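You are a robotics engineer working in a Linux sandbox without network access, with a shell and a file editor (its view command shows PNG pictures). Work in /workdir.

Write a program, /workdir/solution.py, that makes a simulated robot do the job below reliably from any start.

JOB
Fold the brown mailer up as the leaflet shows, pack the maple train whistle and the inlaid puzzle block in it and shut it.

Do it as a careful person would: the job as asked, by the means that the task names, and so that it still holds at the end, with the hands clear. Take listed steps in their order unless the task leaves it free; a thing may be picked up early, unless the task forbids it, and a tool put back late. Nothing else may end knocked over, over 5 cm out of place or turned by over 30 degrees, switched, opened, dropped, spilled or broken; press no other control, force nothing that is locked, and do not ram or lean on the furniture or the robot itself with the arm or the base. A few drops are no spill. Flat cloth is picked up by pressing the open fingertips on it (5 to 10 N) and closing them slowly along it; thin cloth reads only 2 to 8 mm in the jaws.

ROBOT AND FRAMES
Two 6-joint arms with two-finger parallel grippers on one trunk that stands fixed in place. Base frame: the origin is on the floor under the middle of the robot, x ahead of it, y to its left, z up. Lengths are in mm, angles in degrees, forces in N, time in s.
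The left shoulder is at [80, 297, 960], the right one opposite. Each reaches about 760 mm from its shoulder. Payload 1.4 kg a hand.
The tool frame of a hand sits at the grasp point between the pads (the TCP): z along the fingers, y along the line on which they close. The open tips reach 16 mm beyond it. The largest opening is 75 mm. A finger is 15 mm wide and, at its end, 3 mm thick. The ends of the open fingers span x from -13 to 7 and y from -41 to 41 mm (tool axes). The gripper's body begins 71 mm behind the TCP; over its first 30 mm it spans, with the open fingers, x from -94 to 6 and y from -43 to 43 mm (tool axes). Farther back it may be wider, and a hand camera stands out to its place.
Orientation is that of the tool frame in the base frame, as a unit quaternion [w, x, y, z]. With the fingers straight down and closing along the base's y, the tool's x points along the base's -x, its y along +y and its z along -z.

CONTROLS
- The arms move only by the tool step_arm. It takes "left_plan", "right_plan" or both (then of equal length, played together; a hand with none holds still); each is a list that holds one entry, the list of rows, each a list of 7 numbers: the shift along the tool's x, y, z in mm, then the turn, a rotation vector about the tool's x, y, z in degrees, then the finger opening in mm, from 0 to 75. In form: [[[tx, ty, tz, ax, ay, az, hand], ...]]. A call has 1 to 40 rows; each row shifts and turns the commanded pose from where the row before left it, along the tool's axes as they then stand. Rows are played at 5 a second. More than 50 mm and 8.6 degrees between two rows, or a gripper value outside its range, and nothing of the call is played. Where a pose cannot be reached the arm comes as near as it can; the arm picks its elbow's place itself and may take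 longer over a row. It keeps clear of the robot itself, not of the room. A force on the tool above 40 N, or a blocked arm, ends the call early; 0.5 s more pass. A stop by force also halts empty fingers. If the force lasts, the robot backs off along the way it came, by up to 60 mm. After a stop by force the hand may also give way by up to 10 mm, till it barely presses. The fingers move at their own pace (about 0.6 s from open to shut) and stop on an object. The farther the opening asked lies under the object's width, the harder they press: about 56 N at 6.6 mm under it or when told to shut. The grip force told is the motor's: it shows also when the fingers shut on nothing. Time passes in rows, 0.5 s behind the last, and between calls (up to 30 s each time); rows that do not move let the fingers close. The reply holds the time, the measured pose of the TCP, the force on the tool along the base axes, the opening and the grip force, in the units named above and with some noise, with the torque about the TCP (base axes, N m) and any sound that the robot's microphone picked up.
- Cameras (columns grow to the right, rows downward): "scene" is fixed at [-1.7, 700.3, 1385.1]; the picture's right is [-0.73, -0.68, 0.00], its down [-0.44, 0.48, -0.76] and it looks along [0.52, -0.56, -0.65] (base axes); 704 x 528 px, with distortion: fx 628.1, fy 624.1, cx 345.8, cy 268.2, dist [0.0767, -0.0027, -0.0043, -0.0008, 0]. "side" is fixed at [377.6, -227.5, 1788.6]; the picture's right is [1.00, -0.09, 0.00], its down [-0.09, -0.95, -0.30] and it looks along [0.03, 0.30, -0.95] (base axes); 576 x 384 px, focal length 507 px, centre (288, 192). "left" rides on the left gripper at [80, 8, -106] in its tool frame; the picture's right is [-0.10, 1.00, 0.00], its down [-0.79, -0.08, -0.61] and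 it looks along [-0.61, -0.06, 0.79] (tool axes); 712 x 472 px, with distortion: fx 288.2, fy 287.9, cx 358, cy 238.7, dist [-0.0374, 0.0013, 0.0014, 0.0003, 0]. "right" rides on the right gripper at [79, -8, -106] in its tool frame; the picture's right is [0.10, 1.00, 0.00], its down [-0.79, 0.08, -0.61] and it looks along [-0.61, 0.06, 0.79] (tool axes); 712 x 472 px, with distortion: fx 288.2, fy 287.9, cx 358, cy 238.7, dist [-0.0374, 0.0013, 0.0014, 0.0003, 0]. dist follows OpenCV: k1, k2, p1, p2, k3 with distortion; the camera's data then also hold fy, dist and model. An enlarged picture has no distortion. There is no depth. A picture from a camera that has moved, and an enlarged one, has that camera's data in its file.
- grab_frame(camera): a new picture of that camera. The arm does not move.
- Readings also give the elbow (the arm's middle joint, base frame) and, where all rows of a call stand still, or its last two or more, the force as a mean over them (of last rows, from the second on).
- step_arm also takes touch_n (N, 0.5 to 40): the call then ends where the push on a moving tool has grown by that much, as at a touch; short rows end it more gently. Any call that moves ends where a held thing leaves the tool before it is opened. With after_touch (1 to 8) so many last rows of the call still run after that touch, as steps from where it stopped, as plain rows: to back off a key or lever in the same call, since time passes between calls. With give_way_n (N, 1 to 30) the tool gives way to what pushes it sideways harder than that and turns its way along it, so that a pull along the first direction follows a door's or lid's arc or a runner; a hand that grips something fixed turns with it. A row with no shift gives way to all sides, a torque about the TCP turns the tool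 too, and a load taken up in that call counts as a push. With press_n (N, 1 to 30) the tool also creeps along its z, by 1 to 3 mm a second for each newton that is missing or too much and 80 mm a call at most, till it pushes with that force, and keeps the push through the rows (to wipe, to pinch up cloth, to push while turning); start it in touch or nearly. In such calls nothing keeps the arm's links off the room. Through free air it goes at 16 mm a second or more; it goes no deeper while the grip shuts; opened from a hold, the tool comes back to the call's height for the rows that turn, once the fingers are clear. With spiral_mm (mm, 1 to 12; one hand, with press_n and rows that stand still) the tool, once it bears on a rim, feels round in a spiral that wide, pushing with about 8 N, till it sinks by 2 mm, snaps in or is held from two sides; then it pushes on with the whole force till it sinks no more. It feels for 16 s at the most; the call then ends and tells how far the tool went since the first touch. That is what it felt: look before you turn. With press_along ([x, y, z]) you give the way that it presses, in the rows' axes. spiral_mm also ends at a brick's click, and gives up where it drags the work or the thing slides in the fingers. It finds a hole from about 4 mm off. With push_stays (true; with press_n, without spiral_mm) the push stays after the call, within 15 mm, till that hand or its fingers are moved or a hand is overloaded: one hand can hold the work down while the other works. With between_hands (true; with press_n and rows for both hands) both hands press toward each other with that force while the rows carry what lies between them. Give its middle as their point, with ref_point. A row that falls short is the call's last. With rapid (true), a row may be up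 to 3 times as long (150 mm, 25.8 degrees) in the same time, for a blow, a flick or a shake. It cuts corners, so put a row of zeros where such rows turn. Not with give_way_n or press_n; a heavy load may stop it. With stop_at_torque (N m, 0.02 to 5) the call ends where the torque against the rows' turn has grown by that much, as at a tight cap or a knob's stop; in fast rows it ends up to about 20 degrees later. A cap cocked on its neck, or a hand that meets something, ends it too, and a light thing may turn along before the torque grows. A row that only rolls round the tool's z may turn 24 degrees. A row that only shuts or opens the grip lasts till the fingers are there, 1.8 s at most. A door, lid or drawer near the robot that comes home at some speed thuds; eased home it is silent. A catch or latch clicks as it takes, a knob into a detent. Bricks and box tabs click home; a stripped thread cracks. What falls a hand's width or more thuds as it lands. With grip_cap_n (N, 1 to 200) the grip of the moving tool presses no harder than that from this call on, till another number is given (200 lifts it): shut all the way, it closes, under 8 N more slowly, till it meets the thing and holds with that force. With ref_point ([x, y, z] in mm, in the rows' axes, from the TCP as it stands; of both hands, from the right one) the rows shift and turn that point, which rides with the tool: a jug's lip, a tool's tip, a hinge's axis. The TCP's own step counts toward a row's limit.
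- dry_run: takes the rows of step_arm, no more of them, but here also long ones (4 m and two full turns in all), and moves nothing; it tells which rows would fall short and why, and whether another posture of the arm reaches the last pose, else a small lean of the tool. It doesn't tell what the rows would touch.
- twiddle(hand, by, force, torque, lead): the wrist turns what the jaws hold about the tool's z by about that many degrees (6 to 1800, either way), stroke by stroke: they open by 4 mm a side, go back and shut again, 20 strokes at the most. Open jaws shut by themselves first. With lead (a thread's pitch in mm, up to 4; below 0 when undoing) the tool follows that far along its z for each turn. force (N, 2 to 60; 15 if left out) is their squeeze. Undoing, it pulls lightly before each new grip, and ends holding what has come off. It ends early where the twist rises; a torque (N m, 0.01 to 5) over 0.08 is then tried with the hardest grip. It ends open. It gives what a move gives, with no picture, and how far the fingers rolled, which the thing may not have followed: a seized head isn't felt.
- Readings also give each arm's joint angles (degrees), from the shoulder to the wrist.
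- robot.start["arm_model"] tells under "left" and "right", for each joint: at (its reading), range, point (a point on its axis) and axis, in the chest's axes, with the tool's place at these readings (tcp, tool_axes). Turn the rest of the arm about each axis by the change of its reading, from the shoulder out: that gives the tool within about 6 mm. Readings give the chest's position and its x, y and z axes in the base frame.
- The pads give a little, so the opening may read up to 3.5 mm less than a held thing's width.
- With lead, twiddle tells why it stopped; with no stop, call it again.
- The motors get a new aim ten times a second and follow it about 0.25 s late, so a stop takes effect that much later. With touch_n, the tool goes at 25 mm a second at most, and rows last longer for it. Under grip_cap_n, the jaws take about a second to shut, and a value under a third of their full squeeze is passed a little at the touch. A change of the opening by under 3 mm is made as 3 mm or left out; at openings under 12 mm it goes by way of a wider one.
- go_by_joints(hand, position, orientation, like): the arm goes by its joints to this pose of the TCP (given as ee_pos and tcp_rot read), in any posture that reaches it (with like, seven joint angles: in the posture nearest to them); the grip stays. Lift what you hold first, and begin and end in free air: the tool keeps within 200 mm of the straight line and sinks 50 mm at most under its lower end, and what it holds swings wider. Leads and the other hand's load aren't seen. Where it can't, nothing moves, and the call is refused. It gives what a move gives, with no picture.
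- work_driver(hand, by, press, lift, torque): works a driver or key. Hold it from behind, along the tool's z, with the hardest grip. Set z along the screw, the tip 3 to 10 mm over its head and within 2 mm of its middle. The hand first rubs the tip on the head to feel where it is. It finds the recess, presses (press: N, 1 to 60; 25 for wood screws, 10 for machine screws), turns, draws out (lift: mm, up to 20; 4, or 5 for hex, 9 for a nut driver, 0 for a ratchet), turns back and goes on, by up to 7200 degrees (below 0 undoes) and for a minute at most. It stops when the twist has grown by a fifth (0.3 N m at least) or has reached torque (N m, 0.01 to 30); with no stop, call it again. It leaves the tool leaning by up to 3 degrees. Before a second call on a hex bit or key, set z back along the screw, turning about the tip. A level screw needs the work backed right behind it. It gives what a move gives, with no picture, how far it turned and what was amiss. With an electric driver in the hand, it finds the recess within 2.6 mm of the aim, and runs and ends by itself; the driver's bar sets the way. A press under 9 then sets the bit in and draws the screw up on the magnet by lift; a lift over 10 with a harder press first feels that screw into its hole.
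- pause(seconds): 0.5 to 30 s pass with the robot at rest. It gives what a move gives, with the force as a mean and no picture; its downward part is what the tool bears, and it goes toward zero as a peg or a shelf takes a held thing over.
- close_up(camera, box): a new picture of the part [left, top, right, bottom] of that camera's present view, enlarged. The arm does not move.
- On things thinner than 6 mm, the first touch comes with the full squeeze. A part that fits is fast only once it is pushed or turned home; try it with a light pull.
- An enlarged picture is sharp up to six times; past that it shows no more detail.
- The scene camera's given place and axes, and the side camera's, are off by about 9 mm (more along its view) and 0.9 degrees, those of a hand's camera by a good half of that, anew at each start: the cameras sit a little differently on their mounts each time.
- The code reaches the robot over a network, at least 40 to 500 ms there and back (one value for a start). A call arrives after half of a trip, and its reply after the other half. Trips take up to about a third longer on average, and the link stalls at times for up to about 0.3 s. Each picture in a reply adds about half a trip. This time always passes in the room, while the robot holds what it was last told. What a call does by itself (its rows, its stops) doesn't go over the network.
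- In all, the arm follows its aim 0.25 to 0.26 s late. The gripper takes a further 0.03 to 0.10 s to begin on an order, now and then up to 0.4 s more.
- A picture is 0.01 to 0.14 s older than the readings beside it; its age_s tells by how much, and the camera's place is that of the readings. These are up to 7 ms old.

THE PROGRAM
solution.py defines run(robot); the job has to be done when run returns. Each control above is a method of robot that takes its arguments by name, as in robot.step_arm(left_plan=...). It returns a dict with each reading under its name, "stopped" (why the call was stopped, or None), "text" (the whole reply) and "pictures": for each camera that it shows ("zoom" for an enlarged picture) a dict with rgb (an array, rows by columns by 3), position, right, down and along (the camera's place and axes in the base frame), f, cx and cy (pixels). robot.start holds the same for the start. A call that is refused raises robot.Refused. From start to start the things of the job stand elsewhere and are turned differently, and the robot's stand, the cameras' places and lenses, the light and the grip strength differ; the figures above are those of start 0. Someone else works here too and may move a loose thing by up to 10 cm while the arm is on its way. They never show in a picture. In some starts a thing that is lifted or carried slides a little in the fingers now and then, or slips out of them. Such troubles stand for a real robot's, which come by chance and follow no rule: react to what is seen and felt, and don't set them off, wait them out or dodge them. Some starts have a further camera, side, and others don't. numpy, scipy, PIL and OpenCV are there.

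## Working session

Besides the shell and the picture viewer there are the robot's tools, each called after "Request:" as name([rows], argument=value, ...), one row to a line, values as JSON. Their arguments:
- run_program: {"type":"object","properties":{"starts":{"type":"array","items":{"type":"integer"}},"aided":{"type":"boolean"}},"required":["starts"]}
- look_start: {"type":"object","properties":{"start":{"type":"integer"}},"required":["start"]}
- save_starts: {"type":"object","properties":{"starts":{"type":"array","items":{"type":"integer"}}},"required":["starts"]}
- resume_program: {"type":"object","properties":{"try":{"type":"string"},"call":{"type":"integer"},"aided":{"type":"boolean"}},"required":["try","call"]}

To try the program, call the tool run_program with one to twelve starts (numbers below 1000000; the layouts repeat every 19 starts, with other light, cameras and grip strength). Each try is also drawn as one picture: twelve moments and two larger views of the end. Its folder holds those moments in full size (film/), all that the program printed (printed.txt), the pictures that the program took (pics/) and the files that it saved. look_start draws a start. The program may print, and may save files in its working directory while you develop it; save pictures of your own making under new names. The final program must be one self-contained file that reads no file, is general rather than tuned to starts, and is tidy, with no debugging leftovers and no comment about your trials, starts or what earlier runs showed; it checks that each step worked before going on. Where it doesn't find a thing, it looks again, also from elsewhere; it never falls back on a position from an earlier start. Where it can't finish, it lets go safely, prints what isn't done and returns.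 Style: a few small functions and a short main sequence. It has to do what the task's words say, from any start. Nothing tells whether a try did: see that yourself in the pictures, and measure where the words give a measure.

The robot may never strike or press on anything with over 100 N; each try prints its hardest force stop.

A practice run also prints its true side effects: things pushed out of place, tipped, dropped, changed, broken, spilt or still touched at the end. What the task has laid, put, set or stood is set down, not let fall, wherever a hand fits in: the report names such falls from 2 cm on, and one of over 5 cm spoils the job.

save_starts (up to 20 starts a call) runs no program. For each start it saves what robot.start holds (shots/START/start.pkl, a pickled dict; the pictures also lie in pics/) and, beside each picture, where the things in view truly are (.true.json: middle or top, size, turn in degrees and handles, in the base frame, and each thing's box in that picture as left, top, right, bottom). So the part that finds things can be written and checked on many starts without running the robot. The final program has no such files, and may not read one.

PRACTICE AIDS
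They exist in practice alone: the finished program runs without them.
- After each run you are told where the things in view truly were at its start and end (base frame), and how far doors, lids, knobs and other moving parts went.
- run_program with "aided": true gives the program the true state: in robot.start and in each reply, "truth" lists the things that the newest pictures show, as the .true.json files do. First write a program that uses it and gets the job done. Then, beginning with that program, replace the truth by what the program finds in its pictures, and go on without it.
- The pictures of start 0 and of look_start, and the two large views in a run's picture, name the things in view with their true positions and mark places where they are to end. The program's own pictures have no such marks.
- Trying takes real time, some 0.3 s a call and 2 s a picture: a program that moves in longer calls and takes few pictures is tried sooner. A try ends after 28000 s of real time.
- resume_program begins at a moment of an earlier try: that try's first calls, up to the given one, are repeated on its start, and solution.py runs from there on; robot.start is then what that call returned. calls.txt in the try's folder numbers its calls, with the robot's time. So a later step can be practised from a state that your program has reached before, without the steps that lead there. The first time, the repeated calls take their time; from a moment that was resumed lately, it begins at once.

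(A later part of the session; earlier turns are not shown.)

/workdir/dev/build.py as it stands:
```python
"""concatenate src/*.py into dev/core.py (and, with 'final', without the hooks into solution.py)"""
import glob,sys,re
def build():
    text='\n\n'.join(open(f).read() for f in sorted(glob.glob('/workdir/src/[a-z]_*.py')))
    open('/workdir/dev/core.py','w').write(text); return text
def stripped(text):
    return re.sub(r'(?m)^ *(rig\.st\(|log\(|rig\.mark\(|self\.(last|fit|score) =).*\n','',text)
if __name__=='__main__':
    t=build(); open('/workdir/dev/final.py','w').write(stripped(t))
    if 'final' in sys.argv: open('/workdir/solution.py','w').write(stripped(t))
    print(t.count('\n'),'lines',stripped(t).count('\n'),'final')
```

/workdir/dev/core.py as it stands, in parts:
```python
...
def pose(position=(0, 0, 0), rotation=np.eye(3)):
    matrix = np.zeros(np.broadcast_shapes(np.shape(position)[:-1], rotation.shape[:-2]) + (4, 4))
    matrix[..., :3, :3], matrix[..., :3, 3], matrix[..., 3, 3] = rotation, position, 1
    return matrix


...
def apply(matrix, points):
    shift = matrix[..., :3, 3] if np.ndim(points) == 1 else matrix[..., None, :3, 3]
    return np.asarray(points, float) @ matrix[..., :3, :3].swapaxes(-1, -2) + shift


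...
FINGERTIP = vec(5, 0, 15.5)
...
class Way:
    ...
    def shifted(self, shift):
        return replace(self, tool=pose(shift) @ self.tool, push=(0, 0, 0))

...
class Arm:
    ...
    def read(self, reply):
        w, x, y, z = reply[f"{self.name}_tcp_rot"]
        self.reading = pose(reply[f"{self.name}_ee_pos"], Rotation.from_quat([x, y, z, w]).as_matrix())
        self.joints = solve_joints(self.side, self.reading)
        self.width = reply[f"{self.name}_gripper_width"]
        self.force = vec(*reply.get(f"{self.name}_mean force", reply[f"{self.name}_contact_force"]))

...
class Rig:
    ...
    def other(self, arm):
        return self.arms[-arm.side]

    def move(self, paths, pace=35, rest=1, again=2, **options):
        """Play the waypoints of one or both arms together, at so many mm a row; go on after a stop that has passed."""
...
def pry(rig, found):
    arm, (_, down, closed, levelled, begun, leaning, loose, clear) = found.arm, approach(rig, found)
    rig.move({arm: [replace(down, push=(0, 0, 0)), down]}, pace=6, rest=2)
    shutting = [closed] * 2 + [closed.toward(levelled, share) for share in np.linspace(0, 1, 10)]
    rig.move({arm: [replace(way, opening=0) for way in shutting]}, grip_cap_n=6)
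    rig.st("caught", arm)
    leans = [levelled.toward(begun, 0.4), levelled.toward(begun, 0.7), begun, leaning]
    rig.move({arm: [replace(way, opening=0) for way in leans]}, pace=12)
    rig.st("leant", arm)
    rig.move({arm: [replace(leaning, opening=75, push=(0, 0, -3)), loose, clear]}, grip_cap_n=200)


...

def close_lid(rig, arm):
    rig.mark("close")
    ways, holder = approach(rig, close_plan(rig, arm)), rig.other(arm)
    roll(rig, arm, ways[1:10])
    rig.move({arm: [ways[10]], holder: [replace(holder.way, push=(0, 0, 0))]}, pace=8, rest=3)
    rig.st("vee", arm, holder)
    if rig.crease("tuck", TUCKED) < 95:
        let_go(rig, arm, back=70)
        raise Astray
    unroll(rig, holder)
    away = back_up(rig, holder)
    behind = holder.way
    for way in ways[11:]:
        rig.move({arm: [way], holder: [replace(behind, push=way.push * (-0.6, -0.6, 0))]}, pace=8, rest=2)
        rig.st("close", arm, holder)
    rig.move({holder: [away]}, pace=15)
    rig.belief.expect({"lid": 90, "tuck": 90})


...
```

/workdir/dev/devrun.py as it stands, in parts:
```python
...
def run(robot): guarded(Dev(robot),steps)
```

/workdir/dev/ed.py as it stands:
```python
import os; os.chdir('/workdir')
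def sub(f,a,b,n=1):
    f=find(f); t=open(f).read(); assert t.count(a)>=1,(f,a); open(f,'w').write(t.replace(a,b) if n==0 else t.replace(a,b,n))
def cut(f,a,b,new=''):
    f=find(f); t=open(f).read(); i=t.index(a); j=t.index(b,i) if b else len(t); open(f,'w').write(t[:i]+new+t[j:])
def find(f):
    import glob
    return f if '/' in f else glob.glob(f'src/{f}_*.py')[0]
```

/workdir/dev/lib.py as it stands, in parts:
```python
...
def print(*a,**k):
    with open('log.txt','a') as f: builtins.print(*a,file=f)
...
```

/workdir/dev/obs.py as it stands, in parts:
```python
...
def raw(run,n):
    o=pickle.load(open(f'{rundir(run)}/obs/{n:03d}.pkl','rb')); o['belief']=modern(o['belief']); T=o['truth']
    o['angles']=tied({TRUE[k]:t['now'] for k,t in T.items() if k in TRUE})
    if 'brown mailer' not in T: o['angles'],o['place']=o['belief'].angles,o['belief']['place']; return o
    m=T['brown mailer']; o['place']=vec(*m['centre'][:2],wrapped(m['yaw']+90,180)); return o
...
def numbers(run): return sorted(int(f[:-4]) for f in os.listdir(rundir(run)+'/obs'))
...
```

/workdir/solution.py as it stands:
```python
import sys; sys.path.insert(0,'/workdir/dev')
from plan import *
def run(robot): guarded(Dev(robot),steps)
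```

```bash
cd /workdir/dev; python3 - <<'EOF'
from ed import *
sub('j','''def close_lid(rig, arm):
''','''def ride(rig, arm, ways):
    """Take the lid down by its corner and press it home; the tuck is not let go till it is below the front rim."""
    holder, lowered = rig.other(arm), 0
    behind = holder.way
    for way, following in zip(ways, ways[1:] + ways[-1:]):
        for _ in range(4):
            rig.move({arm: [replace(way, tool=pose(-lowered * Z) @ way.tool)],
                      holder: [replace(behind, push=way.push * (-0.6, -0.6, 0))]}, pace=8, rest=2)
            lag = (apply(arm.tool, FINGERTIP) - apply(way.tool, FINGERTIP))[2]
            rig.st(f"close lag {lag:.0f}", arm, holder)
            if way.opening == following.opening or lag < 3:
                break
            lowered += 0.8 * min(lag, 10)
        if way.opening != following.opening and lag > 8:
            rig.move({arm: [arm.way.shifted(60 * Z)]}, pace=8)
            return


def close_lid(rig, arm):
''')
sub('j','''    behind = holder.way
    for way in ways[11:]:
        rig.move({arm: [way], holder: [replace(behind, push=way.push * (-0.6, -0.6, 0))]}, pace=8, rest=2)
        rig.st("close", arm, holder)
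''','''    ride(rig, arm, ways[11:])
''')
sub('g','''    rig.move({arm: [replace(down, push=(0, 0, 0)), down]}, pace=6, rest=2)
''','''    rig.move({arm: [replace(down, push=share * down.push) for share in np.linspace(0, 1, 5)]}, pace=6, rest=2)
''')
EOF
cd /workdir/dev; python3 build.py; cat > t85.py <<'EOF'
import re,glob,pickle,sys
sys.path.insert(0,'/workdir/dev')
from obs import *
for d in sorted(glob.glob('/workdir/runs/08[04]*')):
    L=open(d+'/log.txt').read().split('\n'); run=os.path.basename(d); out=[]
    for s,name in (('l','left'),('r','right')):
        ls=[l for l in L if f'] rim {s}[' in l]
        if len(ls)<5: continue
        l=ls[4]; n=int(re.match(r'\[(\d+)',ls[-1])[1])
        tip=re.search(r'rim .(\[[^]]*\]) F(\[[^]]*\])',l); 
        m=min(k for k in numbers(run) if k>n); T=raw(run,m)['truth']
        out.append(f"{s} {tip[1]} {tip[2]} {T[name+' wall top']['now']:.0f}")
    print(run,*out,sep='  |  ')
EOF
python3 t85.py; python3 mont.py 082_start5717 -r=-58:-46 -c 4 -w 400
```

```text
2050 lines 2011 final
080_start3801  |  l [-3.8 85.4 59.6] [ 2  2 22] 90  |  r [ -3.6 -93.8  64.1] [ 1 -4 23] 87
080_start3802  |  l [-2.6 86.8 60.1] [ 2  4 23] 90  |  r [ -1.8 -92.7  64.5] [ 1 -4 22] 89
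080_start3803  |  l [-4.1 86.6 61. ] [ 0  3 24] 91  |  r [ -3.  -93.3  63.3] [ 1 -2 22] 88
080_start3804  |  l [-4.3 85.5 57.7] [ 0  4 20] 89  |  r [ -3.2 -93.3  61.1] [ 1  0 23] 90
080_start3806  |  l [-1.6 84.6 60.6] [ 1  3 21] 90  |  r [ -3.2 -93.3  63.8] [ 1 -2 22] 89
080_start3807  |  l [-1.9 86.3 62.4] [-1  2 21] 90  |  r [ -2.6 -91.6  62.9] [ 0 -4 22] 93
080_start3809  |  l [-4.4 86.3 59.9] [ 1  3 22] 90  |  r [ -4.2 -92.7  65.8] [ 1 -2 25] 93
080_start3811  |  l [-2.5 86.5 59.8] [ 2  3 22] 90  |  r [ -1.7 -94.   62.8] [ 1 -4 22] 90
080_start3812  |  l [-6.  84.5 58.2] [ 3  3 20] 90  |  r [ -4.  -92.9  63.1] [ 1 -2 24] 92
080_start3813  |  l [-4.7 83.8 60.4] [ 1  3 22] 90  |  r [ -5.1 -92.2  63.6] [ 1 -1 21] 90
080_start3814  |  l [-2.  87.5 60.6] [ 2  3 23] 91  |  r [ -2.5 -89.7  63.9] [ 1 -2 23] 93
080_start3815  |  l [-5.  85.5 62.1] [ 1  3 24] 91  |  r [ -3.  -92.7  64.3] [ 0 -5 23] 93
084_start5707  |  l [-5.6 84.  60.8] [ 0  2 23] 93  |  r [ -2.7 -92.3  63.9] [ 0 -4 22] 91
084_start5710  |  l [-3.8 86.1 59.8] [ 1  3 21] 89  |  r [ -3.4 -92.4  63.9] [ 0 -5 22] 89
084_start5715  |  l [-1.7 87.5 61.2] [-1  3 22] 90  |  r [ -1.5 -90.   61.6] [ 0 -3 23] 93
084_start5717  |  l [-4.8 85.3 58.8] [ 2  3 20] 90  |  r [ -3.7 -92.7  64.8] [ 1 -4 23] 88
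084_start5718  |  l [-4.1 86.6 58.4] [ 1  3 22] 90  |  r [ -3.  -92.5  63.9] [ 1 -4 22] 93
084_start5726  |  l [-4.6 85.5 59.8] [-3  2 19] 90  |  r [ -2.1 -92.4  64.1] [ 1 -1 23] 93
/workdir/runs/082_start5717 12
```

View /workdir/my/m.png

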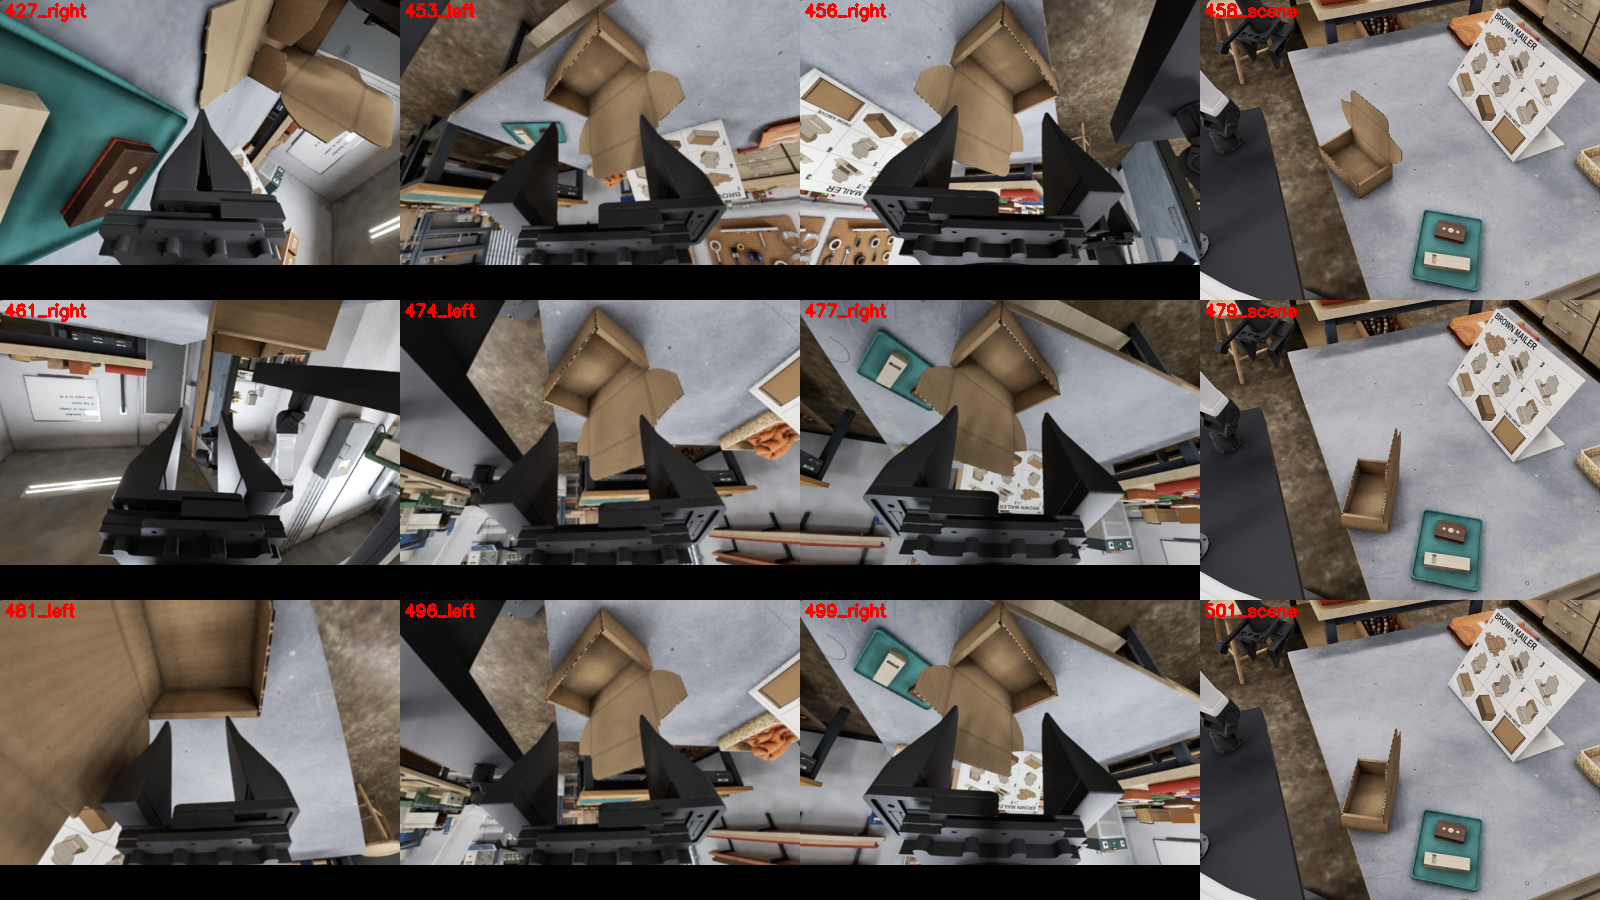

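```bash
cd /workdir/dev; cat > t85.py <<'EOF'
import re,glob,pickle,sys
sys.path.insert(0,'/workdir/dev')
from obs import *
rows=[]
for d in sorted(glob.glob('/workdir/runs/08[04]*')):
    L=open(d+'/log.txt').read().split('\n'); run=os.path.basename(d)
    for s,name in (('l','left'),('r','right')):
        ls=[l for l in L if f'] rim {s}[' in l]
        if len(ls)<5: continue
        n=int(re.match(r'\[(\d+)',ls[-1])[1])
        tips=[np.array(re.search(r'rim .\[([^]]*)\]',l)[1].split(),float) for l in ls]
        m=min(k for k in numbers(run) if k>n); T=raw(run,m)['truth']
        g=max(k for k in numbers(run) if k<n); o=raw(run,g)
        rows.append((s,T[name+' wall top']['now'],run[9:],*[f'{abs(t[1]):.1f}/{t[2]:.0f}' for t in tips[:7]], (raw(run,m)['place']-o['place']).round()))
for r in sorted(rows,key=lambda r:r[:2]):
    if r[0]=='r' or r[1]<89.5 or r[1]>91: print(*r)
EOF
python3 t85.py
```

```text
l 89.1 3804 89.0/64 88.2/62 87.2/61 86.5/60 85.5/58 86.4/60 87.6/62 [0. 0. 0.]
l 89.4 5710 88.3/66 86.9/64 86.8/63 86.1/61 86.1/60 86.0/61 86.5/63 [-1. -1.  0.]
l 91.2 3814 89.1/65 88.3/64 88.2/64 88.1/62 87.5/61 87.9/62 88.2/64 [0. 0. 0.]
l 91.2 3815 88.0/65 86.4/65 86.3/64 85.9/64 85.5/62 86.0/63 86.3/64 [ 0. -1.  0.]
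l 92.7 5707 87.1/65 86.2/65 85.0/64 84.5/63 84.0/61 84.6/62 85.0/64 [0. 0. 0.]
r 86.6 3801 95.7/67 94.8/66 94.5/66 94.1/65 93.8/64 93.9/65 95.1/65 [0. 0. 0.]
r 87.8 3803 95.4/68 95.2/67 94.4/66 93.8/64 93.3/63 93.9/64 95.1/67 [0. 0. 0.]
r 88.5 5717 94.6/68 93.3/67 93.0/67 92.9/66 92.7/65 92.9/66 93.6/67 [0. 0. 0.]
r 88.6 3802 94.4/68 93.2/67 93.0/67 92.7/65 92.7/64 92.6/65 93.6/66 [0. 0. 0.]
r 88.7 3806 95.7/68 94.4/68 94.3/67 93.5/65 93.3/64 93.6/65 94.9/67 [-1.  0.  0.]
r 89.1 5710 94.5/67 93.2/66 92.8/66 92.7/65 92.4/64 92.6/65 93.7/66 [0. 0. 0.]
r 89.5 3804 95.1/66 94.6/65 93.7/63 93.4/62 93.3/61 93.5/63 95.0/65 [0. 0. 0.]
r 89.5 3811 95.8/67 95.0/66 94.3/65 93.8/64 94.0/63 94.1/64 95.2/66 [0. 0. 0.]
r 89.6 3813 95.0/69 93.9/68 93.4/67 93.1/65 92.2/64 93.0/65 95.1/67 [0. 0. 0.]
r 91.0 5707 94.7/68 93.7/67 93.4/66 92.9/65 92.3/64 92.8/65 94.6/66 [0. 0. 0.]
r 92.1 3812 95.3/68 94.1/67 93.5/65 93.3/64 92.9/63 93.2/64 94.4/66 [0. 0. 0.]
r 92.6 3815 95.3/69 94.4/68 93.9/66 93.5/66 92.7/64 93.2/65 94.6/67 [0. 1. 0.]
r 92.8 3807 93.4/67 92.7/66 92.2/66 91.9/65 91.6/63 91.6/64 92.5/65 [0. 0. 0.]
r 92.8 3809 95.2/69 94.0/68 93.7/67 93.2/66 92.7/66 93.0/66 94.9/67 [0. 0. 0.]
r 92.8 3814 92.4/68 91.3/68 91.0/67 90.3/65 89.7/64 90.3/65 91.9/67 [0. 0. 0.]
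r 92.8 5718 95.0/68 94.0/67 93.4/66 92.8/65 92.5/64 92.8/65 94.2/66 [0. 0. 0.]
r 92.8 5726 95.1/68 94.2/68 93.9/67 93.2/65 92.4/64 93.2/65 95.0/66 [ 0. -1.  0.]
r 92.9 5715 92.1/66 91.8/65 91.0/64 90.7/63 90.0/62 90.3/62 91.5/64 [0. 0. 0.]
```

```bash
cd /workdir; ls; ls dev; wc -l src/*.py; cat solution.py | head -30
```

```text
dev
my
pics
runs
shots
solution.py
src
src_ctx10
src_ctx11
src_ctx12
src_ctx13
src_ctx14
src_ctx15
src_ctx6
src_ctx7
src_ctx8
src_ctx9
start0
__pycache__
all43.sh
build.py
core.py
devrun.py
digest.sh
dry.py
dw.sh
ed.py
exp.py
expry.py
final.py
geo.py
grid.py
harness.py
harness_ctx9.py
last.sh
layouts.py
lib.py
lint.py
log.txt
model.py
mont.py
obs.py
plan.py
submitted_079.py
submitted_082.py
t1.py
t10.py
t11.py
t12.py
t13.py
t14.py
t15.py
t16.py
t17.py
t18.py
t19.py
t2.py
t20.py
t21.py
t22.py
t23.py
t24.py
t25.py
t26.py
t27.py
t28.py
t29.py
t3.py
t30.py
t31.py
t32.py
t33.py
t34.py
t35.py
t36.py
t37.py
t38.py
t39.py
t4.py
t40.py
t41.py
t42.py
t43.py
t44.py
t45.py
t46.py
t47.py
t48.py
t49.py
t5.py
t50.py
t51.py
t52.py
t53.py
t54.py
t6.py
t60.py
t61.py
t7.py
t70.py
t71.py
t72.py
t73.py
t74.py
t75.py
t76.py
t77.py
t78.py
t79.py
t8.py
t80.py
t81.py
t82.py
t83.py
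t84.py
t85.py
t9.py
top.py
vis0.py
walls.sh
  111 src/a_geometry.py
   72 src/b_arm.py
  131 src/c_mailer.py
  389 src/d_vision.py
  225 src/e_rig.py
  384 src/f_moves.py
  160 src/g_walls.py
  262 src/h_sides.py
   99 src/i_pack.py
  170 src/j_lid.py
   27 src/m_main.py
 2030 total
import sys; sys.path.insert(0,'/workdir/dev')
from plan import *
def run(robot): guarded(Dev(robot),steps)
```

```bash
cd /workdir; cat src/j_lid.py; cat src/m_main.py
```

```text
# ---------------------------------------------------------------- the lid

BENT = 35               # a flap that stands at more than this has been folded
CAGE = 39.0             # the opening at which the fingertips keep the tuck folded while they ride on its corner
TUCKED = 116.0          # here the tuck meets the wings; folded no farther, it springs back against the front wall


def crease_frame(name, angles):
    """A frame on a panel's crease that rides with its parent: x toward the unfolded panel, z the way that it folds."""
    panel = PANELS[name]
    return panel_pose(panel.parent, angles) @ pose(panel.hinge, axes_from(Z, np.cross(Z, panel.axis)))


def rolling_stages(rig, name, tilt, flip, along, radius, moment, farthest):
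    """One fingertip bends a flap of the lid on over, while the other comes round behind the lid."""
    fingers = -between(X, Y, tilt)
    rotation, crease = axes_from(fingers, flip[:, None] * np.cross(Z, fingers)), crease_frame(name, rig.belief.angles)
    start = rig.belief[name]

    def stage(fold, back=0, press=0):
        outward = between(-Z, X, fold)
        tips = radius * between(X, Z, fold) + 2 * outward + np.outer(along, Y) - back * fingers
        opening = radius * cos_sin(max(fold, 90))[1] + np.interp(fold, (90, 150, 175), (18, 6, -2))
        ways = touch(tips, rotation, opening, flip, -press * outward).within(crease)
        touching = (name, "lid") if fold > 100 else (name,)
        return Stage(ways, {name: np.clip(fold, start, 175)}, touching, (tilt / 60) ** 2, np.arange(len(tilt)))

    folds = np.linspace(start, farthest, 8)
    presses = moment / radius * np.minimum(0.25 + 0.4 * np.arange(8), 1) * (folds < 150)
    return [stage(start - 25, 25), stage(start - 25), *map(stage, folds, 0 * folds, presses)]


def roll(rig, arm, ways):
    """Go through the waypoints that roll a flap over, with the other hand braced against them."""
    holder = rig.other(arm)
    held = holder.way
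    for way in ways:
        braced = replace(held, push=-way.push, at=apply(inverse(held.tool) @ way.tool, FINGERTIP))
        rig.move({arm: [way], holder: [braced]}, pace=10)
    rig.st("roll", arm, holder)


def flatten_plan(rig, arm):
    tilt, flip, along = grid(range(-40, 41, 10), (1, -1), -arm.side * vec(178, 190))
    return plan(rig, arm, rolling_stages(rig, f"{arm.name} wing", tilt, flip, along, 32, 110, 176))


def flatten(rig, arm):
    """Fold a wing flat onto the lid and keep both squeezed."""
    roll(rig, arm, approach(rig, flatten_plan(rig, arm))[1:])
    rig.call("pause", seconds=25)
    rig.belief.expect({f"{arm.name} wing": 172}, 3)


def unroll(rig, arm):
    """Open the fingers that squeeze a wing, so that it springs back clear of them."""
    held, lid = Way(arm.tool, 0), rig.belief.place @ panel_pose("lid", rig.belief.angles)
    inward = np.sign(held.tool[:3, 1] @ lid[:3, 2]) * held.tool[:3, 1]
    for opening, shift in ((25, 3), (50, 14), (75, 26)):
        rig.move({arm: [replace(held.shifted(shift * inward), opening=opening)]}, pace=6, rest=2)
    rig.move({arm: [arm.way.shifted(-back * held.tool[:3, 2]) for back in (35, 70)]}, pace=8)
    rig.belief.expect({f"{arm.name} wing": 104})
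    rig.st("unrolled", arm)


def release(rig, arm):
    """Let go of the mailer, whether the fingers squeeze a wing onto the lid or pinch a single panel."""
    if arm.width > 4:
        unroll(rig, arm)
    else:
        let_go(rig, arm, back=85)


def back_up(rig, arm):
    """Set the shut fingers behind the back wall, so that the mailer cannot slide away from the other hand."""
    def stage(back):
        return stylus_stage("back", rig.belief.angles, (104, arm.side * 15), arm.side * Y, (10, 20, 30, 40),
                            (25, 35, 45, 55), back)

    found = plan(rig, arm, [stage(50), stage(0)])
    log("back up", found.cost)
    near, there = (way.within(rig.belief.place) for way in found.ways)
    travel(rig, arm, near)
    rig.settle(arm)
    rig.move({arm: [there]}, pace=8)
    return near


def close_plan(rig, arm):
    """The fingers roll the tuck over and ride on its corner with the lid, till it is inside the front wall."""
    tilt, flip, along = grid(range(-30, 31, 10), (1, -1), (-25, 0, 25))

    def stage(lid, lag, opening, tip, finger, press, prop=0, up=0):
        fingers = -between(X, Y, tilt) @ turn(Y, lag).T
        rotation = axes_from(fingers, flip[:, None] * np.cross(turn(Y, lag) @ Z, fingers))
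        angles = {**rig.belief.angles, "lid": lid, "tuck": 100}
        ways = touch(tip + np.outer(along, Y), rotation, opening, finger * flip, (-prop, 0, press))
        ways = ways.within(pose(up * Z) @ crease_frame("tuck", angles))
        return Stage(ways, angles, ("tuck", "lid"), (along / 40) ** 2, np.arange(len(tilt)))

    def riding(lid, lag):
        radius = ((CAGE + 2) * cos_sin(lag)[0] - 2.9) / cos_sin(TUCKED)[1]
        tip = radius * between(X, Z, TUCKED) + 2 * between(-Z, X, TUCKED)
        return stage(lid, lag, CAGE, tip, 1, 2, np.interp(lid, (0, 40), (7.5, 9.5)))

    lids, on_lid = np.linspace(rig.belief["lid"], 72, 8), vec(-36, 0, -1.5)
    return plan(rig, arm, [*rolling_stages(rig, "tuck", tilt, flip, along, 34, 200, TUCKED),
                           *map(riding, lids, np.interp(lids, (0, 30, 72), (0, 22, 42))),
                           stage(74, 66, 50, on_lid, -1, 2), stage(80, 80, 50, on_lid, -1, 3),
                           *(stage(lid, lid, 50, on_lid, -1, press) for lid, press in ((86, 4), (90, 5), (90, 12))),
                           stage(90, 90, 50, on_lid, -1, 0, up=60)])


def ride(rig, arm, ways):
    """Take the lid down by its corner and press it home; the tuck is not let go till it is below the front rim."""
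    holder, lowered = rig.other(arm), 0
    behind = holder.way
    for way, following in zip(ways, ways[1:] + ways[-1:]):
        for _ in range(4):
            rig.move({arm: [replace(way, tool=pose(-lowered * Z) @ way.tool)],
                      holder: [replace(behind, push=way.push * (-0.6, -0.6, 0))]}, pace=8, rest=2)
            lag = (apply(arm.tool, FINGERTIP) - apply(way.tool, FINGERTIP))[2]
            rig.st(f"close lag {lag:.0f}", arm, holder)
            if way.opening == following.opening or lag < 3:
                break
            lowered += 0.8 * min(lag, 10)
        if way.opening != following.opening and lag > 8:
            rig.move({arm: [arm.way.shifted(60 * Z)]}, pace=8)
            return


def close_lid(rig, arm):
    rig.mark("close")
    ways, holder = approach(rig, close_plan(rig, arm)), rig.other(arm)
    roll(rig, arm, ways[1:10])
    rig.move({arm: [ways[10]], holder: [replace(holder.way, push=(0, 0, 0))]}, pace=8, rest=3)
    rig.st("vee", arm, holder)
    if rig.crease("tuck", TUCKED) < 95:
        let_go(rig, arm, back=70)
        raise Astray
    unroll(rig, holder)
    away = back_up(rig, holder)
    ride(rig, arm, ways[11:])
    rig.move({holder: [away]}, pace=15)
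    rig.belief.expect({"lid": 90, "tuck": 90})


def steadied(rig, arm, step, *arguments):
    """The next move toward a step of one hand's, for which the other hand has to hold the lid."""
    holder = rig.other(arm)
    if not holder.holds and rig.belief[f"{holder.name} wing"] < BENT:
        pinch(rig, clamp_plan(rig, holder))
    elif not holder.holds:
        flatten(rig, holder)
    elif arm.holds:
        release(rig, arm)
    else:
        step(rig, arm, *arguments)


def bend_flaps(rig):
    move_to(rig, min(383, rig.far_end - 205), 65, 0)             # with room behind it for the hand that backs it up
    rig.mark("placed")
    for arm, name, farthest in ((rig.left, "left wing", 120), (rig.right, "right wing", 120), (rig.right, "tuck", 82)):
        insist(rig, f"the lid's {name} does not stay bent", lambda: rig.belief[name] > BENT,
               steadied, arm, bend, name, farthest, tries=7)


def shut_lid(rig):
    insist(rig, "the lid is not shut", lambda: rig.belief["lid"] > 84, steadied, rig.left, close_lid, tries=6)
# ---------------------------------------------------------------- the job

STEPS = {"find the blank": get_bearings, "raise the back and front walls": raise_walls, "fold the ears in": fold_ears,
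         "roll the side walls over": fold_sides, "pack the whistle and the block": pack_items,
         "bend the lid's wings and tuck": bend_flaps, "shut the lid": shut_lid}


def clear_hands(rig):
    for arm in rig.arms.values():
        if arm.holds:
            release(rig, arm)
    for arm in rig.arms.values():
        with suppress(Unfinished):
            park(rig, arm)


def run(robot):
    rig, to_do = Rig(robot), list(STEPS)
    try:
        while to_do:
            STEPS[to_do[0]](rig)
            rig.mark(STEPS[to_do[0]].__name__)
            to_do.pop(0)
        print("The mailer is folded, packed and shut.")
    except Unfinished as failure:
        print(f"Stopped, because {failure}. Not done: {', '.join(to_do)}.")
    clear_hands(rig)
```

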